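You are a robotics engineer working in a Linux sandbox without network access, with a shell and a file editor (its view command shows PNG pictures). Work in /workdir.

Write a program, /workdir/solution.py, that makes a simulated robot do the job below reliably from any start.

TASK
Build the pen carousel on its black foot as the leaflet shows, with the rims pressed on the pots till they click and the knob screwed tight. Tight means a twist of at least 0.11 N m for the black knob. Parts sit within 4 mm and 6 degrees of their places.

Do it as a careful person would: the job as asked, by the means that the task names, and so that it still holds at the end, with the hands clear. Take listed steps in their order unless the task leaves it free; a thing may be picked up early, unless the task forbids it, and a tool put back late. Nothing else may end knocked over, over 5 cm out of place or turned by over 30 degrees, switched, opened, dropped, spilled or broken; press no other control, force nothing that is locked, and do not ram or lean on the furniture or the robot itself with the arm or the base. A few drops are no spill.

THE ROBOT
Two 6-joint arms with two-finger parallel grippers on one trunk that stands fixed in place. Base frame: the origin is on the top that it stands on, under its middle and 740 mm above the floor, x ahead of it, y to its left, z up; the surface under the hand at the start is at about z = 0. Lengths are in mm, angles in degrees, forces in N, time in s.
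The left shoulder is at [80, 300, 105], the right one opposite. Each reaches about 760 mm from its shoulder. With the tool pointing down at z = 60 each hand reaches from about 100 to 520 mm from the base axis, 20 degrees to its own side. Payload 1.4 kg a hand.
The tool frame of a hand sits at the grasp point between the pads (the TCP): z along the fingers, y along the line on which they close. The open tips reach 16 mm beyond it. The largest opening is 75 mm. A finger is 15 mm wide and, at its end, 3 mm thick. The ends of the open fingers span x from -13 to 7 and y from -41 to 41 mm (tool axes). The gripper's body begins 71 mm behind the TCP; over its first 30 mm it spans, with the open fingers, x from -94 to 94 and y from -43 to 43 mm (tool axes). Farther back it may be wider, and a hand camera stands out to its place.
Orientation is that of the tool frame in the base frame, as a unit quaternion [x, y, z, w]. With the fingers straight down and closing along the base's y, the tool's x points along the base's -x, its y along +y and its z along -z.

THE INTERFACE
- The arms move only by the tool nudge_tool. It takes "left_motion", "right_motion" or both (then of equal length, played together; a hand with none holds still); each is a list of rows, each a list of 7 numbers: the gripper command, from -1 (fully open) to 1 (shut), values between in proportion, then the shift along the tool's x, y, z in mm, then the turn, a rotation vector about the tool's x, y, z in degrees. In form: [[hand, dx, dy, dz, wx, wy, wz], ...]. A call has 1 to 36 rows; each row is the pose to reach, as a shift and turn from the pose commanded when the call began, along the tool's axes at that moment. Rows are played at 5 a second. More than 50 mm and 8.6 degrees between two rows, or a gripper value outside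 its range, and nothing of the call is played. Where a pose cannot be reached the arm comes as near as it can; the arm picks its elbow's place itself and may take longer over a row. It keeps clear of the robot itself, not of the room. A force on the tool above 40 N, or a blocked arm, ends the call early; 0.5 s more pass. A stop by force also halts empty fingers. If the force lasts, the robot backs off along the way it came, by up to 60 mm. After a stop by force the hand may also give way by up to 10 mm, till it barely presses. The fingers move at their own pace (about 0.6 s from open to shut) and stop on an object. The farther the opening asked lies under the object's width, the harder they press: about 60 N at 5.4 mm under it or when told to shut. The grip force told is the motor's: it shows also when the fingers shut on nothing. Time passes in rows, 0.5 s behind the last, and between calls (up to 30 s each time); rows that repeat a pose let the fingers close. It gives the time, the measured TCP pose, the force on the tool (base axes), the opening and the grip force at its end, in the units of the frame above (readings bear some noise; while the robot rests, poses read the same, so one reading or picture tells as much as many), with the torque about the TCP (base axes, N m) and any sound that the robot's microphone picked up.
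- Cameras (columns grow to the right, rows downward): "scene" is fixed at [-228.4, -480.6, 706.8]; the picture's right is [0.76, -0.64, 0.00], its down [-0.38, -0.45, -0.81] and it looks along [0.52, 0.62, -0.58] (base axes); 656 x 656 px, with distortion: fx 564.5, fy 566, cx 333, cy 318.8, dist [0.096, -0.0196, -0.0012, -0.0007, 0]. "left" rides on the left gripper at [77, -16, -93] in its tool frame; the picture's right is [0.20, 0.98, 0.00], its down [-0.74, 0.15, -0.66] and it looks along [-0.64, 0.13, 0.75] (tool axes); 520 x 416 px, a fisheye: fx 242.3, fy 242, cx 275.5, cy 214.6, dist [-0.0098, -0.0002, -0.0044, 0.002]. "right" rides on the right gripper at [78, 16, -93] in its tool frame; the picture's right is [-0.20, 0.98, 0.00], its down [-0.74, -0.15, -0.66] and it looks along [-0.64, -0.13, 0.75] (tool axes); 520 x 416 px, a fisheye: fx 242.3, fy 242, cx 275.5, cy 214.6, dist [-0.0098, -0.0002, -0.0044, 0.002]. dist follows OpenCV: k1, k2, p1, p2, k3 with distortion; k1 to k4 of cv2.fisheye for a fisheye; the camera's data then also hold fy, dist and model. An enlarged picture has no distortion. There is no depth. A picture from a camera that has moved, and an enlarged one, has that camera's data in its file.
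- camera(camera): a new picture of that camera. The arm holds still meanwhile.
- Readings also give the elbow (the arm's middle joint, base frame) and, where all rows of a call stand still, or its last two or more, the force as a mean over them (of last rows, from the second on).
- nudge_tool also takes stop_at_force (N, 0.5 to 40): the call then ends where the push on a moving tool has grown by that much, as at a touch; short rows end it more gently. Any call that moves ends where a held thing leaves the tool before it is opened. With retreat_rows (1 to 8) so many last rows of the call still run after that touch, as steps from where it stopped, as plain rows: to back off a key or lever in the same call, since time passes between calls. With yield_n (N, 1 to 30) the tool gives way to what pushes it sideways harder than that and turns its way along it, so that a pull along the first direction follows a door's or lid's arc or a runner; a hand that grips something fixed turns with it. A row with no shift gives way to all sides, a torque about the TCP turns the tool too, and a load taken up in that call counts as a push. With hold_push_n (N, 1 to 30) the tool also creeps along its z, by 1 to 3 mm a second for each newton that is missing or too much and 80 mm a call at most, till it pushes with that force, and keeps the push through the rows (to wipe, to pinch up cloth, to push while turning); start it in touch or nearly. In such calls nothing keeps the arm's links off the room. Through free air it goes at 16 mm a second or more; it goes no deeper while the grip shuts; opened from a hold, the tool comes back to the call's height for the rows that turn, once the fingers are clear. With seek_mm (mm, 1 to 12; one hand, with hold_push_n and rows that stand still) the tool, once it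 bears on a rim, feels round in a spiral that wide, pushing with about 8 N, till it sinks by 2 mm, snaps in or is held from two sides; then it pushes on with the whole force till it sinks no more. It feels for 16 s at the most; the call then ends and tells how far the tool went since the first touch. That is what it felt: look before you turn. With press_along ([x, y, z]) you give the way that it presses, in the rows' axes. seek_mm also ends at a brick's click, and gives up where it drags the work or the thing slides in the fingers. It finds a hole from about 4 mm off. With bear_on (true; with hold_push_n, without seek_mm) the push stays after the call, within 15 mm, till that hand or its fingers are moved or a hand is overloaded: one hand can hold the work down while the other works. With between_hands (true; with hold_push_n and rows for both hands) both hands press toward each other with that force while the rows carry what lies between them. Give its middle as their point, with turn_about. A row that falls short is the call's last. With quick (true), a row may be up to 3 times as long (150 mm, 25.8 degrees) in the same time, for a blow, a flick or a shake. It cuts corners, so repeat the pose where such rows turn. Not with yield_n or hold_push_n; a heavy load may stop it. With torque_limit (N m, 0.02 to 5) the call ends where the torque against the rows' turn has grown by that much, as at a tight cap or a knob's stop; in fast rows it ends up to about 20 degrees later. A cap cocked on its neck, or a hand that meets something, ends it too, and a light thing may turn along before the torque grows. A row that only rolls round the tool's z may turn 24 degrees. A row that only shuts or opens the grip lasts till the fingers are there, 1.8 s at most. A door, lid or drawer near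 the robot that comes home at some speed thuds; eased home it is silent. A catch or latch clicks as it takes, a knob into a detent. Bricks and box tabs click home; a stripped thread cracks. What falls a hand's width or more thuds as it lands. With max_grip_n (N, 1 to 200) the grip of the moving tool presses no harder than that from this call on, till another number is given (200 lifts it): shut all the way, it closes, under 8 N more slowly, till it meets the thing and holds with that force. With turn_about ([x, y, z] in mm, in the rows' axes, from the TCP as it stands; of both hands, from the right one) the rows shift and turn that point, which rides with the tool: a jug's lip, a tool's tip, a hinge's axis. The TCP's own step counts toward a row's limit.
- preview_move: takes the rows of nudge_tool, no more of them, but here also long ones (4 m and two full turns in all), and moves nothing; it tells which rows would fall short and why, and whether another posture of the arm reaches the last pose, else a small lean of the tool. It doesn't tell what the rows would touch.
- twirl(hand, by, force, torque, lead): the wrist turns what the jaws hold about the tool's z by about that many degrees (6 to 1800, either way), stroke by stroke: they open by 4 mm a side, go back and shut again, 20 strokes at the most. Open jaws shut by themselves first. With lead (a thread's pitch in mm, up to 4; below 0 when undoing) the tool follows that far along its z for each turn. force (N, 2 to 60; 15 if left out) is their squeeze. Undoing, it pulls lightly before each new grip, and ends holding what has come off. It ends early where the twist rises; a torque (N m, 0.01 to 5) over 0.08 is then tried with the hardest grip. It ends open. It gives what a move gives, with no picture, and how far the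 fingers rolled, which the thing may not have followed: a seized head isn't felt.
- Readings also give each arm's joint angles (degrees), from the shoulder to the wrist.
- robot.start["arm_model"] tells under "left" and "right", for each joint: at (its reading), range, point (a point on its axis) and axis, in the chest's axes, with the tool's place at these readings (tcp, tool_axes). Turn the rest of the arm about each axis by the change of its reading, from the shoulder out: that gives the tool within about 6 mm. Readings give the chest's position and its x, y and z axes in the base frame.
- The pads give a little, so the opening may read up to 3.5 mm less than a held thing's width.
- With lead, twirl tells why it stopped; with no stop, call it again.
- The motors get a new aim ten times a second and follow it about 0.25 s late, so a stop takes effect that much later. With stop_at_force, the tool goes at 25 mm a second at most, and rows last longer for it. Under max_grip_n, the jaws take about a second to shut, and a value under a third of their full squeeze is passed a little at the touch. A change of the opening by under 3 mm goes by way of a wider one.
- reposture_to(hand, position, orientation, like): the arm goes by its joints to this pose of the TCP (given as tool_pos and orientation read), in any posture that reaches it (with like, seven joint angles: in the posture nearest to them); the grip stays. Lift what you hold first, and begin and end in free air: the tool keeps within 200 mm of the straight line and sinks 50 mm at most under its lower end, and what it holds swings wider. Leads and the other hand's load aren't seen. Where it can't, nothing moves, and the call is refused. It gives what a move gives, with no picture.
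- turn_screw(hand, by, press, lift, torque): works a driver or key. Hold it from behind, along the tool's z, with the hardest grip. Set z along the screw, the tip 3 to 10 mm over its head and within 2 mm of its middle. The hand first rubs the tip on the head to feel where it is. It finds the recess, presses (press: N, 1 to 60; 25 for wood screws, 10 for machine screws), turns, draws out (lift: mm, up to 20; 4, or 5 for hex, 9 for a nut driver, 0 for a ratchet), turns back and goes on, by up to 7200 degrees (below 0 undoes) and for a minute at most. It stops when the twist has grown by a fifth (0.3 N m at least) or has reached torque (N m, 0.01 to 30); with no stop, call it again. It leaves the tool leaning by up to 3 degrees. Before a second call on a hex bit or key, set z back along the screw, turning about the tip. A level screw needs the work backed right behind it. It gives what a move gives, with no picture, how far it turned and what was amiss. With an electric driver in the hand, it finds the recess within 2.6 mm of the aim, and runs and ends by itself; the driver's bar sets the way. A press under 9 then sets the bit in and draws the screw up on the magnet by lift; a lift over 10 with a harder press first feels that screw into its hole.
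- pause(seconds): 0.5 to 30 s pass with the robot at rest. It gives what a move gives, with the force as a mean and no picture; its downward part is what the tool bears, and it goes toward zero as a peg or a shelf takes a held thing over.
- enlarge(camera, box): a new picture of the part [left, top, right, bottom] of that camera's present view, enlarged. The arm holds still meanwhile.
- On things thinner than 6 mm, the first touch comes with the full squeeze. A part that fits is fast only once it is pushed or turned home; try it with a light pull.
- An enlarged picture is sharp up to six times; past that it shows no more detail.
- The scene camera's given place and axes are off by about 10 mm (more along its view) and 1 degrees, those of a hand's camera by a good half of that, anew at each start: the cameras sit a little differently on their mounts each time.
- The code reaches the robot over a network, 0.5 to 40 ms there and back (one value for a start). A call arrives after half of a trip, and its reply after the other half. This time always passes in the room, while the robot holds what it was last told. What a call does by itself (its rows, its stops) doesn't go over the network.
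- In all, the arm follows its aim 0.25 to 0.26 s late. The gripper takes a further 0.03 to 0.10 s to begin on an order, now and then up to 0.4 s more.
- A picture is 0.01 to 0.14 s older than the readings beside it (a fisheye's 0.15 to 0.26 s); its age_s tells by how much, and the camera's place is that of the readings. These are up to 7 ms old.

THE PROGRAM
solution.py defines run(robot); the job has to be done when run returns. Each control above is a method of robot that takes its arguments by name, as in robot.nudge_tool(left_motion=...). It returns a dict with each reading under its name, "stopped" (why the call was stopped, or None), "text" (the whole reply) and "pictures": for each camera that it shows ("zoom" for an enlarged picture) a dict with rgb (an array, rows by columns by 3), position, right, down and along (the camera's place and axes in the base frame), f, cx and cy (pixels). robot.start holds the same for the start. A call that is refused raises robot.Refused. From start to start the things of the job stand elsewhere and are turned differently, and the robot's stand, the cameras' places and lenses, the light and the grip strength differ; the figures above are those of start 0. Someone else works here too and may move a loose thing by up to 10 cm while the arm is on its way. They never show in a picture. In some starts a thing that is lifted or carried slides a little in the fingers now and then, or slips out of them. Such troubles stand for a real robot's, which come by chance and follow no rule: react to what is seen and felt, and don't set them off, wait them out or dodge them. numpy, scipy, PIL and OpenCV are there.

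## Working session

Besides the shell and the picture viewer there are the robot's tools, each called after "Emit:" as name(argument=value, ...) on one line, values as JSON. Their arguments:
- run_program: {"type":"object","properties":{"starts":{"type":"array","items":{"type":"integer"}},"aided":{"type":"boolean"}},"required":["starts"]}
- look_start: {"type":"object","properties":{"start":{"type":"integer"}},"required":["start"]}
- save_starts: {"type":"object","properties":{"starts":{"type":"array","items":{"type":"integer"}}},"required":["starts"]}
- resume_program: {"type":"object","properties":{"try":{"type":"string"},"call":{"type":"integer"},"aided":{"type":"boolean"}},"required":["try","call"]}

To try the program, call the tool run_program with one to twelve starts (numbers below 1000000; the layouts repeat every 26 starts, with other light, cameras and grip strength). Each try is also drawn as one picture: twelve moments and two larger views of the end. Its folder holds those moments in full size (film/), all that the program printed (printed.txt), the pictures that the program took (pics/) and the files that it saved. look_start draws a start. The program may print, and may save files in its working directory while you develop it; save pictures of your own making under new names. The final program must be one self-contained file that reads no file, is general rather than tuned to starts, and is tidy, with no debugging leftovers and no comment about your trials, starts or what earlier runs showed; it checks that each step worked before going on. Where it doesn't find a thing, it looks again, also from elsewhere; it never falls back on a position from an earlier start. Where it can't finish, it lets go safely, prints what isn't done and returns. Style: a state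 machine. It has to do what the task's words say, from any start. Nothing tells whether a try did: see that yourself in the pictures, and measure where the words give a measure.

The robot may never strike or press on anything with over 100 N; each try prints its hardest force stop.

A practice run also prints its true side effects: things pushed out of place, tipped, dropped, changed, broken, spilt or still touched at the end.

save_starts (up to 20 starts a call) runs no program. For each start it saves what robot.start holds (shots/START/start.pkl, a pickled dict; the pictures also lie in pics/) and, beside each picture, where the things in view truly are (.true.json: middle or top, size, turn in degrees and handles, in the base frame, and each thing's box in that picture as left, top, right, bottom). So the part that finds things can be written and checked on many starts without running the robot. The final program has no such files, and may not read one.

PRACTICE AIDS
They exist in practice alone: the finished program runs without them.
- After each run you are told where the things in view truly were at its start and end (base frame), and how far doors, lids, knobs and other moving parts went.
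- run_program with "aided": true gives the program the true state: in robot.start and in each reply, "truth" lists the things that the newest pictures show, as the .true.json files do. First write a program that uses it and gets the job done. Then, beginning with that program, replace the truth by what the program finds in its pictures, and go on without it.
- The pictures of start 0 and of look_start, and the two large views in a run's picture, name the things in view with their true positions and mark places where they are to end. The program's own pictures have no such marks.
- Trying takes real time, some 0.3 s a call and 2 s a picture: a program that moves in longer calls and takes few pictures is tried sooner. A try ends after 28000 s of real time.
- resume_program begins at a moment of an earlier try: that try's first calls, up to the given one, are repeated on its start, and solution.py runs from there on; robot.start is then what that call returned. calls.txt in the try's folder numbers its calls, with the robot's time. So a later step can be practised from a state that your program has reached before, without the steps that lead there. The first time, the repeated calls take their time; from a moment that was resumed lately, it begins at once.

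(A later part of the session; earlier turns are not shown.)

```bash
cd /workdir && cat src/30_robot_model.py src/40_vision.py
```

```text
# ---------------------------------------------------------------------------------------------
# The shape of the robot
# ---------------------------------------------------------------------------------------------

JOINT_LOW = np.array([-148.0, -88, 26, -88, 2, -118])
JOINT_HIGH = np.array([173.0, 118, 175, 88, 178, 118])
UPPER_ARM, FOREARM, FOREARM_KINK, WRIST_LINK = 264.0, 252.24, 13.76, 74.3
WRIST_TO_TCP = np.array([44.0, 0, 166])
PAD = np.array([-1.0, 0, 10])
FULL_OPENING = 75.0
BORNE_MASSES = np.array([[0, 0, 0, 0], [1.3, 0.9, 0.8, 0.7], [0, 0.9, 0.8, 0.7],
                         [0, 0, 0.8, 0.7], [0, 0, 0, 0.7], [0, 0, 0, 0.7]])


def arm_base(side):
    return np.array([60, 300 * side, 105.1])


def arm_chain(joints, side):
    """The tool's pose, and a point on each joint's axis with that axis, seen from the arm's base."""
    turn = rot_z(-side * joints[0])
    shoulder = 20 * turn[:, 0]
    elbow = shoulder + UPPER_ARM * (turn @ rot_y(joints[1])[:, 2])
    pitch = elbow + FOREARM * (turn @ rot_y(joints[1] + joints[2] - FOREARM_KINK)[:, 2])
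    link = turn @ rot_y(joints[1] + joints[2] + joints[3])
    wrist = pitch + WRIST_LINK * link[:, 2]
    tool = link @ rot_x(-side * (joints[4] - 90)) @ rot_z(-side * joints[5])
    points = np.array([np.zeros(3), shoulder, elbow, pitch, wrist, wrist])
    axes = np.array([-side * UP, turn[:, 1], turn[:, 1], turn[:, 1], -side * link[:, 0], -side * tool[:, 2]])
    return make_pose(wrist + tool @ WRIST_TO_TCP, tool), points, axes


def arm_joints(tool, side):
    """The joint angles for a tool pose seen from the arm's base, or None if it is too far."""
    wrist = tool[:3, 3] - tool[:3, :3] @ WRIST_TO_TCP
    bearing = heading(wrist)
    local = rot_z(-bearing) @ tool[:3, :3]
    pitch = math.atan2(local[0, 2], local[2, 2]) % (2 * math.pi)
    out = math.hypot(wrist[0], wrist[1]) - 20 - WRIST_LINK * math.sin(pitch)
    up = wrist[2] - WRIST_LINK * math.cos(pitch)
    cosine = (out ** 2 + up ** 2 - UPPER_ARM ** 2 - FOREARM ** 2) / (2 * UPPER_ARM * FOREARM)
    if abs(cosine) > 1:
        return None
    bend = math.acos(cosine)
    lift = (math.atan2(out, up) - math.atan2(FOREARM * math.sin(bend), UPPER_ARM + FOREARM * cosine)) / RAD
    elbow = bend / RAD + FOREARM_KINK
    return np.array([-side * bearing, lift, elbow, pitch / RAD - lift - elbow,
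                     90 + side * math.asin(min(1.0, max(-1.0, local[1, 2]))) / RAD,
                     -side * math.atan2(local[1, 0], local[1, 1]) / RAD])


def arm_jacobian(joints, side):
    """The tool's twist, in base axes, for one degree of each joint."""
    tool, points, axes = arm_chain(joints, side)
    return np.hstack([np.cross(axes, tool[:3, 3] - points) * RAD, axes]).T


def gravity_load(joints, side):
    """About how many newton metres the arm's own weight puts on each joint."""
    tool, points, axes = arm_chain(joints, side)
    centres = np.array([(points[1] + points[2]) / 2, (points[2] + points[3]) / 2, points[4],
                        transform(tool, [-39, 0, -86])])
    lever = BORNE_MASSES @ centres - BORNE_MASSES.sum(1)[:, None] * points
    return 0.0098 * (lever[:, 0] * axes[:, 1] - lever[:, 1] * axes[:, 0])


def hand_rotation(azimuth, tilt, roll=0.0):
    """Fingers down, the camera's side toward `azimuth`, then that side lowered by `tilt`."""
    return rot_z(azimuth) @ rot_y(tilt) @ rot_x(180 + roll)


def hand_pose(pad, azimuth, tilt):
    """The tool's pose that puts the middle of the pads at a point."""
    rotation = hand_rotation(azimuth, tilt)
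    return make_pose(pad - rotation @ PAD, rotation)


def box_corners(*spans):
    return np.array(list(itertools.product(*spans)), float)


# A finger is given as (tool x, distance from its pad's face, tool z).
FINGER_CORNERS = np.array([[5.54, 2.77, 16.06], [5.64, 7.55, -11.69], [6.86, 22.27, -49.88], [4.91, 0.1, 15.96],
                           [-5.7, 0.12, 15.97], [-18.46, 0.08, 1.49], [-49.63, 2.15, -33.12]])
FINGER_EDGES = [(0, 1, 14), (1, 2, 24), (3, 0, 3), (3, 4, 6), (4, 5, 10), (5, 6, 14)]
FINGER_HULLS = [ConvexHull(np.vstack(layers)).equations for layers in (
    [box_corners((-6, 5.5), (0, 3), (16,)), box_corners((-31, 5.7), (0, 7.6), (-12,))],
    [box_corners((-31, 5.7), (0, 7.6), (-12,)), box_corners((-68, 7), (2, 23), (-50, -62))])]
PALM_HULL = ConvexHull(box_corners((-98, 9), (-62, 62), (-90, -59))).equations


def finger_outline(opening):
    """The edges of the open fingers that stand out against the background for the hand's camera."""
    points, tangents = [], []
    for side in (1, -1):
        corners = (FINGER_CORNERS + [0, opening / 2, 0]) * [1, side, 1]
        for a, b, count in FINGER_EDGES:
            points.append(np.linspace(corners[a], corners[b], count + 4)[2:-2])
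            tangents.append(np.tile(unit(corners[b] - corners[a]), (count, 1)))
    curve = np.repeat(np.arange(len(points)), [len(edge) for edge in points])
    points = np.vstack(points)
    return Outline(points, np.vstack(tangents), unit(points * [0, 1, 0]), curve)


def hull_hides(planes, points, eye, margin):
    start = points @ planes[:, :3].T + planes[:, 3] - margin
    end = planes[:, :3] @ eye + planes[:, 3] - margin
    crossing = start / (start - end + 1e-12)
    enter = np.where(end < start, crossing, 0).max(1)
    leave = np.where(end > start, crossing, 1).min(1)
    return np.maximum(enter, 0) < np.minimum(leave, 1)


def gripper_hides(points, eye, opening, margin):
    """Which points the gripper hides from the eye, all in the tool's axes."""
    hidden = hull_hides(PALM_HULL, points, eye, margin)
    for side, planes in itertools.product((1, -1), FINGER_HULLS):
        mirror, pad = np.array([1, side, 1]), np.array([0, opening / 2, 0])
        hidden |= hull_hides(planes, points * mirror - pad, eye * mirror - pad, margin)
    return hidden


def finger_balls():
    balls = []
    for z in (14.5, 9, 3, -4, -12, -21, -31, -42, -54):
        radius = np.interp(z, (-50, -12, 16), (11.5, 3.8, 1.5))
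        back = np.interp(z, (-54, -35, 16), (-97, -53, -6))
        count = math.ceil((6 - back) / (5 + radius))
        balls += [(x, radius, z, radius) for x in np.linspace(back + radius, 6 - radius, count)]
    return np.array(balls)


FINGER_BALLS = finger_balls()
PALM_BALLS = np.array([(x, y, -75, 15) for x in np.linspace(-84, -5, 6) for y in np.linspace(-30, 30, 5)]
                      + [(-44, 0, z, 31) for z in (-100, -122, -144, -166)] + [(-80, 0, -98, 22)])


@functools.lru_cache
def hand_balls(opening, side):
    """Balls (x, y, z, radius) that cover the fingers, then the palm and camera, in the tool's axes."""
    finger = FINGER_BALLS + [0, opening / 2, 0, 0]
    stalk = np.linspace((-12, 0, -123, 8), (75, -15 * side, -105, 8), 9)
    return np.vstack([finger, finger * [1, -1, 1, 1], PALM_BALLS, stalk, [(87, -17 * side, -102, 20)]])


def ball_gaps(points, balls):
    return (cdist(points, balls[:, :3]) - balls[:, 3]).min(1)


def plate_gaps(points):
    """How far points lie from the room that the robot keeps free round the plates that its arms stand on."""
    return norm(np.maximum(abs(np.abs(points) - arm_base(1) * [1, 1, 0]) - [44, 113, 56], 0), axis=-1)


def own_gap(joints, side, opening):
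    """The room that the hand has toward its own arm's base and upper arm, and toward the plates."""
    tool, points, _ = arm_chain(joints, side)
    hand = hand_balls(opening, side)
    centres = transform(tool, hand[:, :3])
    arm = np.vstack([np.linspace((0, 0, -70, 54), (0, 0, 0, 54), 3), np.linspace((*points[1], 50), (*points[2], 45), 9)])
    gaps = plate_gaps(centres + arm_base(side)) - hand[:, 3]
    return min((ball_gaps(centres, arm) - hand[:, 3]).min(), gaps.min())


def link_balls(points, axes, side):
    """Balls that cover the arm from its shoulder to its wrist."""
    motor = 60 * side * axes[4]
    heel = points[2] + 60 * Rotation.from_rotvec((FOREARM_KINK - 90) * RAD * axes[2]).apply(unit(points[3] - points[2]))
    centres = np.vstack([np.linspace(points[1], points[2], 8), np.linspace(heel, points[3], 8),
                         (points[3] + points[4] + motor) / 2, points[4] + motor])
    return np.c_[centres, [40] * 7 + [54, 57, 45, 38, 36, 34, 34, 34, 40, 38, 38]]


# ---------------------------------------------------------------------------------------------
# Pictures
# ---------------------------------------------------------------------------------------------

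def ramp(value, zero, one):
    return np.clip((value - zero) / (one - zero), 0, 1)


def sample(image, pixels):
    pixels = pixels.astype(np.float32)
    return cv2.remap(image, pixels[..., 0], pixels[..., 1], cv2.INTER_LINEAR)


class Lens:
    """Where points, given in the camera's axes, show in its picture."""

    def __init__(self, picture):
        self.focal = np.array([picture["f"], picture.get("fy", picture["f"])])
        self.centre = np.array([picture["cx"], picture["cy"]])
        self.dist, self.fisheye = picture.get("dist"), picture.get("model") == "fisheye"
        self.size = np.array(picture["rgb"].shape[1::-1])

    def project(self, points):
        x, y, z, k = points[..., 0], points[..., 1], points[..., 2], self.dist
        if self.fisheye:
            radius = np.hypot(x, y) + 1e-9
            angle = np.arctan2(radius, z)
            t = angle * angle
            scale = angle * (1 + t * (k[0] + t * (k[1] + t * (k[2] + t * k[3])))) / radius
            u, v = x * scale, y * scale
        else:
            u, v = x / np.maximum(z, 1), y / np.maximum(z, 1)
            if self.dist is not None:
                t = np.minimum(u * u + v * v, 1.5)
                scale = 1 + t * (k[0] + t * (k[1] + t * k[4]))
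                u, v = (u * scale + 2 * k[2] * u * v + k[3] * (t + 2 * u * u),
                        v * scale + 2 * k[3] * u * v + k[2] * (t + 2 * v * v))
        return np.stack([u, v], -1) * self.focal + self.centre

    def shows(self, points, border=4):
        pixels = self.project(points)
        ahead = points[..., 2] > 0.48 * norm(points, axis=-1)
        return ahead & (pixels > border).all(-1) & (pixels < self.size - 1 - border).all(-1)


def picture_pose(picture):
    left, _, right = np.linalg.svd(np.c_[picture["right"], picture["down"], picture["along"]])
    return make_pose(picture["position"], left @ right)


def colour_cast(picture):
    """The colour that grey has in a wide picture, most of which is grey table and wall."""
    pixels = cv2.blur(picture["rgb"].astype(np.float32), (5, 5))[::3, ::3].reshape(-1, 3)
    pixels = pixels[pixels.sum(1) >= np.percentile(pixels.sum(1), 45)] + 1
    tints = pixels / pixels.mean(1, keepdims=True)
    cast = np.median(tints, 0)
    for width in (0.04, 0.03, 0.02, 0.02):
        cast = np.average(tints, 0, np.exp(-((tints - cast) ** 2).sum(1) / width ** 2) + 1e-12)
    return cast.astype(np.float32)


@dataclass
class Match:
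    """A fitted outline: its twist from the expected pose, what that tells, and how well it fits."""

    twist: np.ndarray
    information: np.ndarray
    pull: np.ndarray
    support: float
    surprise: float
    colour: float = 1.0

    @property
    def quality(self):
        return self.support * min(1.0, self.colour / 0.8)

    @property
    def merit(self):
        return self.quality - 0.012 * self.surprise


class View:
    """One picture, with the means to fit an outline to it."""

    def __init__(self, picture, camera):
        self.camera, self.lens = camera, Lens(picture)
        self.image = picture["rgb"].astype(np.float32) / camera.cast
        self.image *= 140 / max(float(np.percentile(self.image[::4, ::4].max(2), 80)), 30.0)
        self.cache = {}
        self.gradient = self._gradient(cv2.GaussianBlur(self.image, (0, 0), 0.7 if self.lens.fisheye else 0.9))
        self.faint = max(1.5, 2.2 * float(np.percentile(norm(self.gradient[::4, ::4], axis=2), 40)))

    @staticmethod
    def _gradient(image):
        return np.dstack([cv2.Sobel(image, -1, 1, 0), cv2.Sobel(image, -1, 0, 1)]) / 8

    def _shrunk(self, level):
        if level not in self.cache:
            self.cache[level] = (cv2.pyrDown(self._shrunk(level - 1)) if level
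                                 else cv2.GaussianBlur(self.image, (0, 0), 0.7))
        return self.cache[level]

    def edge_map(self, level):
        """The direction of the edges, as the cosine and sine of twice its angle; small where there are none."""
        if ("edges", level) not in self.cache:
            gx, gy = np.split(self._gradient(self._shrunk(level)), 2, axis=2)
            xx, yy, xy = (gx * gx).sum(2), (gy * gy).sum(2), (gx * gy).sum(2)
            strongest = cv2.dilate(xx + yy, np.ones((3, 3), np.uint8))
            directions = np.dstack([xx - yy, 2 * xy]) / (strongest + 40)[..., None]
            self.cache["edges", level] = cv2.GaussianBlur(directions, (0, 0), 0.8)
        return self.cache["edges", level]

    def colour_map(self, colour, level=0):
        """How well each pixel agrees with a colour, from 0 to 1."""
        if (colour, level) not in self.cache:
            red, green, blue = cv2.split(self._shrunk(level))
            light = (red + green + blue) / 3
            warm, yellow = (red - green) / (light + 6), (green - blue) / (light + 6)
            tint = np.hypot(red - green, green - blue) / (light + 25)
            factors = {
                "blue": lambda: ramp(yellow, -0.15, -0.3) * ramp(warm, -0.05, -0.15),
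                "red": lambda: ramp(warm - yellow, 0.3, 0.6) * ramp(warm, 0.3, 0.5),
                "brass": lambda: ramp(yellow, 0.3, 0.48) * ramp(warm, 0.05, 0.14),
                "wood": lambda: ramp(warm, 0.14, 0.22) * ramp(yellow, 0.12, 0.2) * ramp(yellow, 0.7, 0.55),
                "beige": lambda: ramp(yellow, 0.05, 0.11) * ramp(yellow, 0.5, 0.38) * ramp(warm, 0.28, 0.19),
                "black": lambda: ramp(light, 75, 50) * ramp(tint, 0.3, 0.18),
                "silver": lambda: ramp(light, 15, 35) * ramp(tint, 0.35, 0.15),
            }
            self.cache[colour, level] = factors[colour]()
        return self.cache[colour, level]

    def _trace(self, pose, outline):
        """The outline's pixels and its normals there."""
        pixels = self.lens.project(transform(pose, outline.points))
        along = unit(self.lens.project(transform(pose, outline.points + 0.05 * outline.tangents)) - pixels)
        return pixels, along[:, ::-1] * [-1, 1]

    def _flow(self, pose, points):
        """How each point's pixel moves with the twist of the pose: points by 2 by 6."""
        local = transform(pose, points)
        pixels = self.lens.project(local)
        shift = np.stack([(self.lens.project(local + 0.05 * axis) - pixels) / 0.05 for axis in pose[:3, :3].T], 2)
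        return np.concatenate([shift, np.cross(points[:, None], shift) * RAD], 2)

    def guesses(self, pose, spread, outline, skin=None, colour=None, count=2):
        """Searches three sigmas round a pose. Gives the best twists with their scores, and the step in pixels."""
        outline = outline.only(np.unique(np.linspace(0, len(outline.points) - 1, 110).astype(int)))
        pixels, normals = self._trace(pose, outline)
        root = np.linalg.cholesky(spread + 1e-8 * np.eye(6))
        _, sizes, modes = np.linalg.svd(self._flow(pose, outline.points).reshape(-1, 6) @ root, full_matrices=False)
        reach = 3.2 * sizes / math.sqrt(len(pixels))
        step = max(1.4, float(np.sqrt(np.linalg.eigvalsh(np.cov(pixels.T))[0])) / 14)
        while np.prod(2 * np.round(reach / step) + 1) > 5000:
            step *= 1.1
        axes = [np.arange(-round(r / step), round(r / step) + 1) for r in reach]
        nodes = np.stack(np.meshgrid(*axes), -1).reshape(-1, 6)
        sigmas = nodes * step * 3.2 / np.maximum(reach, 1e-9)
        near = norm(np.maximum(abs(nodes) - 0.5, 0) * step / np.maximum(reach, 1e-9), axis=1) < 1.15
        nodes, twists = nodes[near], sigmas[near] @ modes @ root.T
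        turns = pose[:3, :3] @ Rotation.from_rotvec(twists[:, 3:], degrees=True).as_matrix()
        places = transform(pose, twists[:, :3])[:, None]
        level = max(0, round(math.log2(step / 1.4)))

        def gather(image, points):
            return sample(image, self.lens.project(points @ turns.transpose(0, 2, 1) + places) / 2 ** level)

        doubled = np.stack([normals[:, 0] ** 2 - normals[:, 1] ** 2, 2 * normals[:, 0] * normals[:, 1]], 1)
        scores = (gather(self.edge_map(level), outline.points) * doubled).sum(2).mean(1)
        if colour:
            scores *= gather(self.colour_map(colour, level), skin[::len(skin) // 40 + 1]).mean(1)
        found = []
        while len(found) < count and scores.max() > 0.08:
            best = scores.argmax()
            found.append((twists[best], float(scores[best])))
            scores[norm(nodes - nodes[best], axis=1) < 2.9] = 0
        return found, step

    def _edges(self, pixels, normals, reach):
        """The distance along each normal to the likeliest edge, and whether there is one."""
        offsets = np.arange(-math.ceil(reach) - 1, math.ceil(reach) + 2)
        where = pixels[:, None] + offsets[:, None] * normals[:, None]
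        if "gradient" not in self.cache:
            self.cache["gradient"] = [np.ascontiguousarray(half) for half in np.split(self.gradient, 2, axis=2)]
        gx, gy = (sample(half, where) for half in self.cache["gradient"])
        nx, ny = normals.T[:, :, None, None]
        across, along = norm(gx * nx + gy * ny, axis=2), norm(gx * ny - gy * nx, axis=2)[:, 1:-1]
        before, here, after = across[:, :-2], across[:, 1:-1], across[:, 2:]
        peak = (here >= before) & (here > after) & (here > self.faint) & (here > 1.6 * along)
        exact = offsets[1:-1] + np.where(peak, 0.5 * (before - after) / np.minimum(before - 2 * here + after, -1e-6), 0)
        merit = peak * np.sqrt(here) * np.exp(-(exact / reach) ** 2)
        best = np.arange(len(pixels)), merit.argmax(1)
        return exact[best], peak[best]

    def fit(self, pose, spread, outline_at, twist, reach):
        """Pulls an outline onto the picture's edges, starting from a twist.

        Each curve may look a little wider or higher than its model, and the whole a little larger.
        """
        prior = np.linalg.inv(spread + 1e-6 * np.eye(6))
        outline = outline_at(pose @ twist_pose(twist))
        if len(outline.points) < 14:
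            return None
        pixel = float(np.median(norm(transform(pose, outline.points), axis=1))) / self.lens.focal[0]
        noise = 0.45 + 0.07 / pixel
        curves, member = np.unique(outline.curve, return_inverse=True)
        member = np.eye(len(curves))[member]
        slack = np.r_[[0.08 + 0.2 * pixel] * len(curves), [0.15 + 0.1 * pixel] * len(curves), 0.3, 0.3, 0.6]
        for width in np.geomspace(max(reach, 3 * noise), 3 * noise, 4):
            now = pose @ twist_pose(twist)
            pixels, normals = self._trace(now, outline)
            gap, found = self._edges(pixels, normals, width)
            slope = (self._flow(now, outline.points) * normals[..., None]).sum(1)
            wider = (slope[:, :3] * outline.outward).sum(1)
            larger = ((pixels - pixels.mean(0)) * normals).sum(1) / norm(pixels.std(0))
            slope = np.hstack([slope[:, :3] @ twist_pose(twist)[:3, :3].T, slope[:, 3:],
                               member * wider[:, None], member * slope[:, 2:3], normals, larger[:, None]])
            goal, miss = gap + slope[:, :6] @ twist, gap
            for scale in (1.0, 0.7, 0.5, 0.5):
                weight = found / (1 + (miss / (scale * width)) ** 2) ** 2 / (width / 3) ** 2
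                matrix, vector = slope.T @ (slope * weight[:, None]), slope.T @ (weight * goal)
                matrix[6:, 6:] += np.diag(slack ** -2.0)
                others = np.linalg.solve(matrix[6:, 6:], np.c_[matrix[6:, :6], vector[6:]])
                information = matrix[:6, :6] - matrix[:6, 6:] @ others[:, :6]
                pull = vector[:6] - matrix[:6, 6:] @ others[:, 6]
                twist = np.linalg.solve(information + prior, pull)
                extra = others[:, 6] - others[:, :6] @ twist
                miss = goal - slope @ np.r_[twist, extra]
        support = float(np.mean(found & (abs(miss) < 1.7 * noise)))
        strain = float(((extra / slack) ** 2).sum())
        return Match(twist, information, pull, support * float(ramp(strain, 200, 25)), float(twist @ prior @ twist))
```

```bash
cd /workdir && cat src/50_world.py
```

```text
# ---------------------------------------------------------------------------------------------
# What is where
# ---------------------------------------------------------------------------------------------

class Thing:
    """A part. Its pose is kept relative to what carries it: a hand, another part or (None) the table."""

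    def __init__(self, kind, belief):
        self.kind, self.belief, self.slot = kind, belief, belief.slot()
        self.carrier = self.offset = self.last_seen = None
        self.built_in = self.seen_closely = False
        self.seen_from = []

    @property
    def known(self):
        return self.offset is not None

    @property
    def confirmed(self):
        """Whether it has been seen in a close-up and from two sides, which a picture of it would not pass."""
        return self.seen_closely and min(side @ self.seen_from[0] for side in self.seen_from) < math.cos(15 * RAD)

    @property
    def held(self):
        return isinstance(self.carrier, Arm)

    def put(self, offset, sigma, carrier=None):
        self.offset, self.carrier = offset, carrier
        self.belief.reset(self.slot, sigma)

    def lay(self, pose, sigma):
        """Puts it on the table, with sigmas in the table's axes."""
        self.put(pose, 0)
        self.belief.cov[self.slot, self.slot] = self.kind.doubt(pose, sigma)

    def lose(self):
        self.last_seen = self.middle
        self.forget()

    def forget(self):
        self.carrier = self.offset = None
        self.built_in = self.seen_closely = False
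        self.seen_from = []

    def loosen(self, sigma):
        self.belief.loosen(self.slot, sigma)

    def may_have_slid(self, amount=1.0):
        """Allows for sliding between the pads, and for turning about the line that joins them."""
        self.offset = self.offset @ twist_pose(self.belief.mean[self.slot])
        self.belief.mean[self.slot] = 0
        self.belief.loosen(self.slot, amount * np.array([2, 0.2, 2, 0.6, 4, 0.6]), shifted(self.offset, -PAD))
        self.loosen([0, 0, 0, 0, 0, 3 * amount * (self.kind is TURNTABLE)])

    def frame(self):
        own = Frame(self.offset) @ self.belief.frame(self.slot)
        return self.carrier.frame() @ own if self.carrier else own

    @property
    def pose(self):
        own = self.offset @ twist_pose(self.belief.mean[self.slot])
        return self.carrier.pose @ own if self.carrier else own

    @property
    def position(self):
        return self.pose[:3, 3]

    @property
    def middle(self):
        return transform(self.pose, self.kind.middle)

    def corners(self):
        span = (-self.kind.radius, self.kind.radius)
        return transform(self.pose, box_corners(span, span, (0, self.kind.height)) * [0.8, 0.8, 1])


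class Camera:
    """A camera, fixed in the room or riding on an arm."""

    def __init__(self, robot, name, belief, arm=None):
        picture = robot.start["pictures"].get(name) or robot.camera(camera=name)["pictures"][name]
        self.robot, self.name, self.belief, self.arm = robot, name, belief, arm
        self.lens, self.cast = Lens(picture), colour_cast(picture)
        self.mount = inverse(arm.read_pose()) @ picture_pose(picture) if arm else picture_pose(picture)
        self.slot = belief.slot([5, 5, 5, 0.4, 0.4, 0.4] if arm else [8, 8, 14, 0.7, 0.7, 0.7])

    def on_mount(self):
        return Frame(self.mount) @ self.belief.frame(self.slot)

    def frame(self):
        return self.arm.frame() @ self.on_mount() if self.arm else self.on_mount()

    def wide(self):
        return View(self.robot.camera(camera=self.name)["pictures"][self.name], self)

    def enlarged(self, middle, size):
        size = int(np.clip(size, self.lens.size.max() / 6, self.lens.size.min()))
        left, top = (int(v) for v in np.clip(middle - size / 2, 0, self.lens.size - size))
        reply = self.robot.enlarge(camera=self.name, box=[left, top, left + size, top + size])
        return View(reply["pictures"]["zoom"], self)

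    def close_up(self, points, margin=8):
        """An enlarged picture that shows these points, and at least 90 mm of the scene."""
        points = transform(inverse(self.frame().pose), points)
        pixels = np.clip(self.lens.project(points), 0, self.lens.size)
        least = 90 * self.lens.focal[0] / norm(points.mean(0))
        return self.enlarged((pixels.min(0) + pixels.max(0)) / 2, max(np.ptp(pixels, axis=0).max() + 2 * margin, least))


class World:
    """The arms, cameras and parts, and how pictures correct what is believed of them."""

    GOOD_FIT, CLEAR_FIT = 0.5, 0.7

    def __init__(self, robot):
        self.belief = Belief()
        self.heard = ""
        self.failed_grasps = []
        self.arms = []
        self.arms += [Arm(robot, name, self) for name in ("left", "right")]
        self.scene = Camera(robot, "scene", self.belief)
        self.cameras = [self.scene] + [arm.camera for arm in self.arms]
        kinds = [FOOT, RING, TURNTABLE, POT, POT, POT, RIM, RIM, RIM, SLEEVE, DISH, COLLAR, KNOB]
        self.things = [Thing(kind, self.belief) for kind in kinds]
        self.foot, self.turntable = self.all(FOOT)[0], self.all(TURNTABLE)[0]
        self.posts, self.ground, self.fence = [], None, None
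        self.sides = np.array([-425.0, 425.0])
        self.draw_fence()

    def other(self, arm):
        return self.arms[arm is self.arms[0]]

    def draw_fence(self):
        """Notes where there is sure to be no wall: over the ground that the robot and the parts take up."""
        def ring(columns):
            return [(x + radius * math.cos(angle), y + radius * math.sin(angle))
                    for x, y, radius, _ in columns for angle in np.arange(8) * math.pi / 4]

        for thing in self.known():
            if thing.confirmed and not self.foot.built_in:
                self.sides = np.sort([*self.sides, thing.position[1] - 95, thing.position[1] + 95])[[0, -1]]
            if thing.confirmed and not thing.carrier:
                self.posts += ring(thing.kind.columns(thing.pose))
        stands = ring((x, arm.base[1], 60, 0) for arm in self.arms for x in (60, 260))
        self.ground = ConvexHull(self.posts or stands).equations
        self.fence = ConvexHull(self.posts + stands).equations
        for arm in self.arms:
            arm.choose_home()

    def all(self, kind):
        return [thing for thing in self.things if thing.kind is kind]

    def known(self):
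        return [thing for thing in self.things if thing.known]

    def standing(self):
        """The loose parts that stand upright."""
        return [thing for thing in self.known() if not thing.built_in and not thing.held and lean(thing.pose) < 45]

    def layout(self):
        """The pose of each part that is known and not in a hand."""
        return {thing: thing.pose for thing in self.known() if not thing.held}

    def screen(self, camera, but=None):
        """A function that tells which points the arms and the known parts hide from a camera."""
        eye = camera.frame().pose[:3, 3]
        parts = [(kind, inverse(thing.pose), transform(thing.pose, UP * kind.height / 2))
                 for thing in self.known() if thing is not but
                 for kind in [thing.kind] + [POST_BLUR] * (thing is self.foot)]
        hands = [(inverse(arm.pose), arm.opening, 0.7 if arm is camera.arm else 2.0) for arm in self.arms]
        balls = np.vstack([arm.shadow_balls(with_camera=arm is not camera.arm) for arm in self.arms] + [MAST_BALLS])

        def passes_within(points, centres, radii):
            ray = points - eye
            share = np.clip((centres - eye) @ ray.T / (ray ** 2).sum(1), 0, 1)
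            return norm(eye + share[..., None] * ray - centres[:, None], axis=2) < radii[:, None]

        def hidden(points):
            result = passes_within(points, balls[:, :3], balls[:, 3]).any(0)
            for back, opening, margin in hands:
                result |= gripper_hides(transform(back, points), transform(back, eye), opening, margin)
            for kind, back, middle in parts:
                if passes_within(points, middle[None], np.hypot([kind.radius], kind.height / 2)).any():
                    result |= kind.hides(transform(back, points), transform(back, eye))
            return result

        return hidden

    def match(self, view, kind, pose, spread, hidden, least=0.3, guesses=2, promise=0.0, tinged=False):
        """Looks for a part near a pose, given in the camera's axes; a `tinged` one mirrors another's colour.

        Gives the share of its outline that would show there, and the best fit or None.
        """
        camera = view.camera.frame().pose
        pixel = norm(transform(pose, UP * kind.height / 2)) / view.lens.focal[0]

        def showing(at, points):
            chosen = view.lens.shows(transform(at, points))
            if chosen.any():
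                chosen[chosen] = ~hidden(transform(camera @ at, points[chosen]))
            return chosen

        def whole_outline(at):
            return kind.outline(inverse(at)[:3, 3], max(2.5 * pixel, kind.radius / 16))

        def outline_at(at):
            outline = whole_outline(at)
            return outline.only(showing(at, outline.points))

        def skin_at(at):
            skin = kind.facing(inverse(at)[:3, 3])
            return skin[showing(at, skin)]

        if kind.radius < 4 * pixel or not view.lens.shows(transform(pose, [0 * UP, kind.height * UP]), -200).any():
            return 0.0, None
        outline = whole_outline(pose)
        chosen = showing(pose, outline.points)
        seen = float(chosen.mean())
        if seen < least or chosen.sum() < 14:
            return 0.0, None
        skin = skin_at(pose)
        colour = kind.colour if len(skin) > 5 and not tinged else None
        found, step = view.guesses(pose, spread, outline.only(chosen), skin, colour, guesses)
        starts = [(twist, 1.6 * step) for twist, score in found if score > max(promise, 0.7 * found[0][1])]
        if not promise and not (step < 2 and any(not twist.any() for twist, _ in starts)):
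            starts.append((np.zeros(6), min(1.6 * step, 3 + 0.7 / pixel)))
        matches = list(filter(None, (view.fit(pose, spread, outline_at, *start) for start in starts)))
        for match in matches:
            at = pose @ twist_pose(match.twist)
            pixels = view.lens.project(transform(at, skin_at(at)))
            if len(pixels) > 5:
                match.colour = float(sample(view.colour_map(kind.colour), pixels[None]).mean()) + 0.6 * tinged
        return seen, max(matches, key=lambda match: match.merit, default=None)

    def track(self, view, thing):
        """Measures a known part in a picture: True if it is there, False if not, None if it doesn't show."""
        camera = view.camera.frame()
        frame = camera.inverse() @ thing.frame()
        spread = 1.5 * self.belief.spread(frame) + np.diag([0.3, 0.3, 0.3, 0.2, 0.2, 0.0]) ** 2
        tinged = thing.kind is COLLAR and any(dish.built_in and norm(dish.position - thing.position) < 40
                                              for dish in self.all(DISH))
        seen, match = self.match(view, thing.kind, frame.pose, spread, self.screen(view.camera, thing), tinged=tinged)
        found = match is not None and match.quality > self.GOOD_FIT and match.surprise < 25
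        if match and match.quality > self.CLEAR_FIT and not found and not thing.carrier:
            self.belief.cov[thing.slot, thing.slot] += thing.kind.doubt(thing.pose, [3, 3, 0, 0, 0, 3])
            found = True
        trace("track", self, view, thing, frame, seen, match, found)
        if found:
            self.belief.update(frame, match.information, match.pull)
            thing.seen_from.append(unit(camera.pose[:3, 3] - thing.position))
            thing.seen_closely |= view.lens.dist is None
            return True
        return False if seen > 0.55 else None

    def track_all(self, view, but=None):
        """Measures every known part, those first that cannot be mistaken for another."""
        order = [TURNTABLE, DISH, RING, FOOT, COLLAR, POT, RIM, KNOB, SLEEVE]
        things = sorted(self.known(), key=lambda thing: order.index(thing.kind))
        return {thing: self.track(view, thing) for thing in things if thing is not but}

    def exposure(self, camera, thing):
        """The share of a part's outline that a camera can see."""
        eye = camera.frame().pose
        points = transform(thing.pose, thing.kind.outline(transform(inverse(thing.pose), eye[:3, 3]), 5).points)
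        return float(np.mean(camera.lens.shows(transform(inverse(eye), points)) & ~self.screen(camera, thing)(points)))

    def close_looks(self, thing):
        """Tracks a part in a close-up of each camera that can see it, the best placed first."""
        for exposure, _, camera in sorted(((self.exposure(c, thing), c.name, c) for c in self.cameras), reverse=True):
            if exposure > 0.3:
                yield self.track(camera.close_up(thing.corners(), 15), thing)

    def inspect(self, thing):
        """Takes close-ups of a part until one shows it. Answers like track."""
        answer = None
        for result in self.close_looks(thing):
            if result:
                return True
            answer = answer if result is None else False
        return answer

    def find_fingers(self, arm):
        """Measures where the camera sits on the hand by the outline of the open fingers."""
        outline = finger_outline(arm.opening)
        view = arm.camera.close_up(transform(arm.pose, outline.points), margin=20)
        frame = arm.camera.on_mount().inverse()
        spread = self.belief.spread(frame) + 0.01 * np.eye(6)

        def outline_at(at):
            return outline.only(view.lens.shows(transform(at, outline.points)))

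        starts, step = view.guesses(frame.pose, spread, outline, count=6)
        matches = [view.fit(frame.pose, spread, outline_at, twist, 1.6 * step) for twist, _ in starts]
        match = max(filter(None, matches), key=lambda m: m.support, default=None)
        trace("fingers", arm, match)
        if match is None or match.support < 0.65:
            return False
        self.belief.update(frame, match.information, match.pull)
        return True

    def candidates(self, view, kind, spots, fallen):
        """Where a picture may show a part of this kind near these spots: (quality, pose in the camera's axes)."""
        camera = view.camera.frame().pose
        back, hidden = inverse(camera), self.screen(view.camera)
        middles = transform(back, spots + kind.middle)
        pixels, scales = view.lens.project(middles), view.lens.focal[0] / norm(middles, axis=1)
        telltale = view.colour_map("black" if kind is SLEEVE else kind.colour)
        least = 25 * (not fallen) if kind is SLEEVE else 0.45 * kind.radius ** 2
        found = []
        for index in np.flatnonzero(view.lens.shows(middles, -20)):
            reach = (SPOT_STEP * 0.7 + kind.radius) * scales[index]
            (left, top), (right, bottom) = np.maximum([pixels[index] - reach, pixels[index] + reach], 0).astype(int)
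            if telltale[top:bottom, left:right].sum() < least * scales[index] ** 2:
                continue
            for rotation in kind.attitudes(fallen):
                pose = kind.at_rest(spots[index], rotation)
                spread = kind.doubt(pose, [SPOT_STEP / 4.6, SPOT_STEP / 4.6, 0.5, 0.5, 0.5, 10])
                _, match = self.match(view, kind, back @ pose, spread, lambda points: np.zeros(len(points), bool), promise=0.2)
                if match is None or match.quality < 0.25:
                    continue
                pose = pose @ twist_pose(match.twist)
                ray = transform(inverse(pose), camera[:3, 3]) * 0.02
                spread = kind.doubt(pose, [1.5, 1.5, 0.5, 1 + 5 * fallen, 1 + 5 * fallen, 3])
                spread[:3, :3] += np.outer(ray, ray)
                seen, match = self.match(view, kind, back @ pose, spread, hidden, least=0.4, guesses=1)
                if match and match.quality * (0.75 + 0.25 * seen) > self.GOOD_FIT:
                    found.append((match.quality * (0.75 + 0.25 * seen), back @ pose @ twist_pose(match.twist)))
        return found

    def adopt(self, thing, view, pose):
        """Takes a candidate, with its pose in the camera's axes, for a missing part. Tells whether it holds up."""
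        camera, kind, fallen = view.camera.frame(), thing.kind, thing.last_seen is not None
        eye, middle = camera.pose[:3, 3], transform(camera.pose @ pose, kind.middle)
        rotation = (camera.pose @ pose)[:3, :3]
        height = transform(kind.at_rest(middle, rotation), kind.middle)[2]
        place = eye + (middle - eye) * (eye[2] - height) / max(eye[2] - middle[2], 1)
        thing.lay(kind.at_rest(place, rotation), [20, 20, 10, 6, 6, 3] if fallen else [20, 20, 0.2, 0.15, 0.15, 3])
        frame = camera.inverse() @ thing.frame() @ Frame(make_pose(kind.middle))
        ray = np.r_[unit(inverse(frame.pose)[:3, 3]), 0, 0, 0]
        self.belief.update(frame, (np.diag([1, 1, 1, 0, 0, 0]) - np.outer(ray, ray)) / 2, np.zeros(6))
        return self.track(view, thing)


SPOT_STEP = 50.0
MAST_BALLS = np.array([(0, 0, z, 24) for z in range(60, 900, 25)] + [(0, 0, 25, 50)], float)
```

```bash
cd /workdir && cat src/60_arm.py
```

```text
# ---------------------------------------------------------------------------------------------
# Moving an arm
# ---------------------------------------------------------------------------------------------

class Setback(Exception):
    """Something did not go as planned."""


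class Arm:
    """An arm: where its hand truly is, and how to bring it to a true pose in spite of friction."""

    WOBBLE = np.array([0.1, 0.12, 0.12, 0.2, 0.2, 0.2])
    STIFFNESS = np.array([1.4, 1.4, 1.4, 0.17, 0.17, 0.17])
    TWIST_PER_DEGREE = 0.17
    LEAD_PER_LOAD = np.outer([-0.09, 0.145], [0, 1, 0, 0, 0, 0])

    def __init__(self, robot, name, world):
        self.robot, self.name, self.world = robot, name, world
        self.side = 1 if name == "left" else -1
        self.base = arm_base(self.side)
        belief = self.belief = world.belief
        self.base_slot = belief.slot([3, 3, 3, 0.8, 0.8, 0.3])
        self.offset_slot = belief.slot([1.2, 1.5, 1.5, 2.2, 2.2, 2.2])
        self.sag_slot = belief.slot([0, 0.15, 0.25, 1.2, 1.2, 0])
        self.play_slot = belief.slot(0.1, [-0.22, -0.03, -0.03, -0.08, -0.2, -0.2])
        self.scale_slot = belief.slot(0.6)
        self.wobble_slot = belief.slot(self.WOBBLE)
        self.joint_slots = slice(self.offset_slot.start, self.wobble_slot.stop)
        self.joints = self.home = None
        self.read(robot.start)
        self.command = self.joints.copy()
        self.lead = np.array([[-0.55, -0.7, -1.3, -1.0, -0.9, -0.7], [0.55, 0.05, 0.9, 0.95, 0.9, 0.75]])
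        self.asked_opening = self.opening
        self.in_step = False
        self.direction, self.slack = np.zeros(6), np.zeros(6)
        self.camera = Camera(robot, name, belief, self)

    def read(self, reply):
        joints = np.delete(np.array(reply[self.name + "_joint angles"], float), 2)
        miss = reply[self.name + "_tool_pos"] - self.base - arm_chain(joints, self.side)[0][:3, 3]
        slope = arm_jacobian(joints, self.side)[:3]
        joints += slope.T @ np.linalg.solve(slope @ slope.T + 8 * np.eye(3), miss)
        if self.joints is not None and norm(joints - self.joints) > 0.3:
            self.belief.reset(self.wobble_slot, self.WOBBLE, keep=0.98 * math.exp(-norm(joints - self.joints) / 80))
        self.joints = joints
        self.opening = float(reply[self.name + "_grip_width"])
        self.force = np.array(reply[self.name + "_contact_force"], float)
        self.torque = np.array(reply[self.name + "_ft_torque"], float)

    def read_pose(self):
        return shifted(arm_chain(self.joints, self.side)[0], self.base)

    def _error_terms(self, joints, slack):
        """What each joint's error grows with: nothing, its load, the motor's pull, its angle, and chance."""
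        return np.array([np.ones(6), gravity_load(joints, self.side) - [0, 5, 4, 0.6, 0, 0], slack,
                         (joints - [20, 10, 100, 40, 90, 0]) * RAD, np.ones(6)])

    def _error(self, joints, slack):
        return (self._error_terms(joints, slack) * self.belief.mean[self.joint_slots].reshape(-1, 6)).sum(0)

    def _stand(self):
        return shifted(twist_pose(self.belief.mean[self.base_slot]), self.base)

    def true_joints(self):
        return self.joints + self._error(self.joints, self.slack)

    @property
    def pose(self):
        return self._stand() @ arm_chain(self.true_joints(), self.side)[0]

    def frame(self):
        joints = self.true_joints()
        hand = Frame(arm_chain(joints, self.side)[0])
        slope = np.kron(np.eye(2), hand.pose[:3, :3].T) @ arm_jacobian(joints, self.side)
        terms = self._error_terms(self.joints, self.slack)
        hand.slope[:, self.joint_slots] = np.hstack([slope * term for term in terms])
        return Frame(make_pose(self.base)) @ self.belief.frame(self.base_slot) @ hand

    def solve(self, pose, margin=2.0, slack=0.0):
        """The joint readings at which the hand truly has this pose, or None if there are none."""
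        true = arm_joints(inverse(self._stand()) @ pose, self.side)
        if true is None:
            return None
        joints = true - self._error(true - self.belief.mean[self.offset_slot], slack + np.zeros(6))
        return joints if (joints > JOINT_LOW + margin).all() and (joints < JOINT_HIGH - margin).all() else None

    def links(self, joints):
        """Balls that cover the links at these joint readings."""
        _, points, axes = arm_chain(joints + self.belief.mean[self.offset_slot], self.side)
        return link_balls(points + self.base, axes, self.side)

    def choose_home(self):
        """Chooses a pose out of the way and off the walls, from which the hand's camera still sees the foot."""
        foot, (low, high) = self.world.foot, self.world.sides
        best = heading(foot.position - self.base) + 35 * self.side if foot.known else 0
        for bearing in np.linspace(best, 0, 10):
            self.home = stance_pose(self, np.r_[bearing, HOME[1:]])
            _, y, _, radius = self.bulk(self.home).T
            if (y - radius).min() > low + 15 and (y + radius).max() < high - 15:
                break

    def bulk(self, pose):
        """Balls that roughly cover the whole arm with its hand at a pose."""
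        hand = np.c_[transform(pose, [(-35, 0, -60), (60, 0, -105)]), (90, 50)]
        return np.vstack([self.links(self.solve(pose, -20)), hand])

    def shadow_balls(self, with_camera):
        """The balls that can hide something from a camera, the fingers and palm left out."""
        hand = hand_balls(self.opening, self.side)[-15:None if with_camera else -10] + [0, 0, 0, 2]
        hand[:, :3] = transform(self.pose, hand[:, :3])
        return np.vstack([hand, self.links(self.joints) + [0, 0, 0, 6], [(*self.base[:2], 40, 50)]])

    def _take(self, reply):
        for arm in self.world.arms:
            arm.read(reply)
        self.world.heard += str(reply.get("heard") or "")
        trace("reply", self, reply)
        return reply

    def synchronise(self):
        """Gives the arm an absolute command, so that the relative ones that follow are known exactly."""
        joints = np.clip(self.joints, JOINT_LOW + 1, JOINT_HIGH - 1)
        pose = shifted(arm_chain(joints, self.side)[0], self.base)
        try:
            self._take(self.robot.reposture_to(hand=self.name, position=pose[:3, 3].tolist(),
                                               orientation=Rotation.from_matrix(pose[:3, :3]).as_quat().tolist(),
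                                               like=np.insert(joints, 2, 0).tolist()))
        except self.robot.Refused:
            return
        self.command, self.in_step = joints, True

    def _rows(self, commands):
        back = inverse(arm_chain(self.command, self.side)[0])
        grip = float(np.clip(1 - 2 * self.asked_opening / FULL_OPENING, -1, 1))
        return [[grip, *pose_twist(back @ arm_chain(joints, self.side)[0]).tolist()] for joints in commands]

    def send(self, commands, **options):
        """Plays joint commands, one for each row. Tells whether all were played."""
        commands = np.clip(commands, JOINT_LOW - [0, 0, 6, 0, 0, 0], JOINT_HIGH)
        steps = []
        for start, end in zip([self.command, *commands], commands):
            twist = pose_twist(inverse(arm_chain(start, self.side)[0]) @ arm_chain(end, self.side)[0])
            steps += list(np.linspace(start, end, int(max(norm(twist[:3]) / 46, norm(twist[3:]) / 8.2)) + 2)[1:])
        for first in range(0, len(steps), 36):
            batch = steps[first:first + 36]
            reply = self._take(self.robot.nudge_tool(**{self.name + "_motion": self._rows(batch)}, **options))
            self.command = batch[-1]
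            if reply["stopped"] or "out of reach" in reply["text"]:
                self.command, self.in_step = self.joints.copy(), False
                self.synchronise()
                return False
        return True

    def leads(self, joints):
        """How far a command must lie under (first row) or over each joint's angle to move it against friction."""
        return self.lead + self.LEAD_PER_LOAD * gravity_load(joints, self.side)

    def _commands(self, path):
        """The commands that take the joints through these readings, leading each by its friction."""
        commands, command, last = [], self.command, self.joints
        self.direction = np.zeros(6)
        for joints in path:
            moves = abs(joints - last) > np.where((joints - last) * self.direction > 0, 0, 0.09)
            self.direction = np.where(moves, np.sign(joints - last), self.direction)
            self.slack = np.clip(self.slack + moves * (joints - last) / 0.22, -1, 1)
            last = np.where(moves, joints, last)
            command = np.where(moves, joints + np.where(self.direction < 0, *self.leads(joints)), command)
            commands.append(command)
        return commands

    def follow(self, path, free=True, rest=2, **options):
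        """Moves through joint readings, then eases the motors so that friction holds the joints still.

        In free air a joint that has moved trails its command by just its friction, which is learnt from that.
        """
        before, commands = self.joints, self._commands(path)
        eased = path[-1] + self.leads(path[-1]).mean(0)
        played = self.send(commands + [commands[-1]] * rest + [eased], **options)
        if free and played:
            short = np.clip(path[-1] - self.joints, -1, 1) * (np.ptp([before, *path], axis=0) > 0.3)
            self.lead += short * (0.2 + 0.12 * self.direction * [[-1], [1]])
        return played

    def joint_path(self, poses, speed):
        """Joint readings, one for each row, that take the hand along true poses at `speed` mm a row."""
        way, last, slack = [self.joints], self.solve(self.pose, -9), self.slack
        for pose in poses:
            joints = self.solve(pose, 0.5)
            if joints is None:
                raise Setback(f"the {self.name} arm cannot reach so far")
            slack = np.where(abs(joints - last) > 0.09, np.sign(joints - last), slack)
            last = np.where((joints - last) * slack > 0, joints, last)
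            way.append(joints - self.belief.mean[self.play_slot] * slack)
        way = np.array(way)
        hands = [arm_chain(joints, self.side)[0] for joints in way]
        twists = np.array([pose_twist(inverse(a) @ b) for a, b in zip(hands, hands[1:])])
        lengths = np.max([norm(twists[:, :3], axis=1), 5 * norm(twists[:, 3:], axis=1),
                          3.5 * abs(np.diff(way, axis=0)).max(1)], 0)
        marks = np.r_[0, np.cumsum(lengths + 1e-6)]
        count = math.ceil(marks[-1] / speed) + 2
        pace = np.minimum(np.minimum(np.arange(1, count + 1) / 2, (np.arange(count, 0, -1) - 0.6) / 2.8), 1)
        stops = np.cumsum(pace) / pace.sum() * marks[-1]
        return np.stack([np.interp(stops, marks, column) for column in way.T], 1)

    def glide(self, poses, speed, **options):
        return self.follow(self.joint_path(poses, speed), **options)

    def straight(self, pose, speed, **options):
        return self.glide(stance_line(self, pose_stance(self, self.pose), pose_stance(self, pose), 5), speed, **options)

    def rise(self, height, speed=12):
        """Goes straight up, as far as that is within reach."""
        poses = [shifted(self.pose, step * UP) for step in np.linspace(0, height, int(height / 5) + 2)[1:]]
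        poses = list(itertools.takewhile(lambda pose: self.solve(pose, 0.5) is not None, poses))
        if poses:
            self.glide(poses, speed, free=False)

    def travel(self, pose):
        """Goes to a pose by a free way."""
        load = self.load
        legs = Planner(self.world, self, max(self.opening, self.asked_opening), self.world.layout(), load=load).way(pose)
        trace("travel", self.name, pose_stance(self, pose), legs and [len(leg) for leg in legs])
        if legs is None:
            raise Setback(f"the {self.name} arm has no free way")
        if not self.in_step:
            self.synchronise()
        for leg in legs:
            played = self.glide(leg, 28 if load else 38)
            self.check_grip()
            if norm(self.miss(leg[-1])) > (20 if played else 8):
                raise Setback(f"the {self.name} arm was held up on its way")

    def go_home(self):
        if norm(self.miss(self.home)) > 20:
            self.travel(self.home)

    @property
    def load(self):
        return next((thing for thing in self.world.things if thing.carrier is self), None)

    def grips(self, kind):
        return -9 < self.opening - kind.width < 3

    def check_grip(self):
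        if self.load and not self.grips(self.load.kind):
            raise Setback(f"the {self.load.kind.name} has slipped out of the fingers")

    def miss(self, pose, point=PAD):
        """From where a point of the hand (tool axes) is to where this pose would put it."""
        return transform(pose, point) - transform(self.pose, point)

    def settle(self, pose, point=PAD, within=0.7, height_within=2.0, tries=4):
        """Brings a point of the hand to its place, the last bit with the wrist alone. Gives the level miss."""
        for _ in range(tries):
            miss, turn = self.miss(pose, point), norm(pose_twist(inverse(self.pose) @ pose)[3:])
            trace("settle", _, miss, round(turn, 1))
            if norm(miss[:2]) > 3.5 or abs(miss[2]) > height_within or turn > 1 + within:
                self.glide([pose], 8)
            elif norm(miss[:2]) > within:
                step = np.zeros(6)
                step[3:5] = np.linalg.lstsq(self._slope(point)[:2, 3:5], miss[:2], rcond=0.2)[0]
                self.follow([self.joints + share * step for share in (0.6, 0.9)])
            else:
                break
        trace("settled", self.miss(pose, point))
        return norm(self.miss(pose, point)[:2])

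    def _slope(self, point):
        """How a point of the hand moves with each joint, in mm for a degree."""
        slope = arm_jacobian(self.true_joints(), self.side)
        return slope[:3] + np.cross(slope[3:].T, self.pose[:3, :3] @ point).T * RAD

    def push(self, joints, force, point):
        """Strains the soft joints from these readings so that a point of the hand pushes with a force."""
        strain = force @ self._slope(point) / RAD / 1000 / self.STIFFNESS
        leads = self.leads(joints)
        lead = np.where([0, 1, 1, 0, 0, 0], np.where(strain < 0, *leads), leads.mean(0))
        self.send([self.command + share * (joints + lead + strain - self.command) for share in (0.3, 0.6, 0.85, 1)])

    def wiggle(self):
        """Presses lightly to all sides in turn with the wrist, so that what the hand holds finds its way in."""
        spiral = [rot_z(45 * index)[:2, 0] * (1.3 + 0.06 * index) for index in range(22)]
        self.send([self.command + np.r_[0, 0, 0, side, 0] for side in spiral] + [self.command])

    def relax(self):
        self.send(np.linspace(self.command, self.joints + self.leads(self.joints).mean(0), 4)[1:])

    def set_opening(self, opening):
        self.asked_opening = min(opening, FULL_OPENING)
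        return self.send([self.command] * 3)

    def shut(self, squeeze):
        self.asked_opening = 0.0
        return self.send([self.command] * 5, max_grip_n=squeeze)
```

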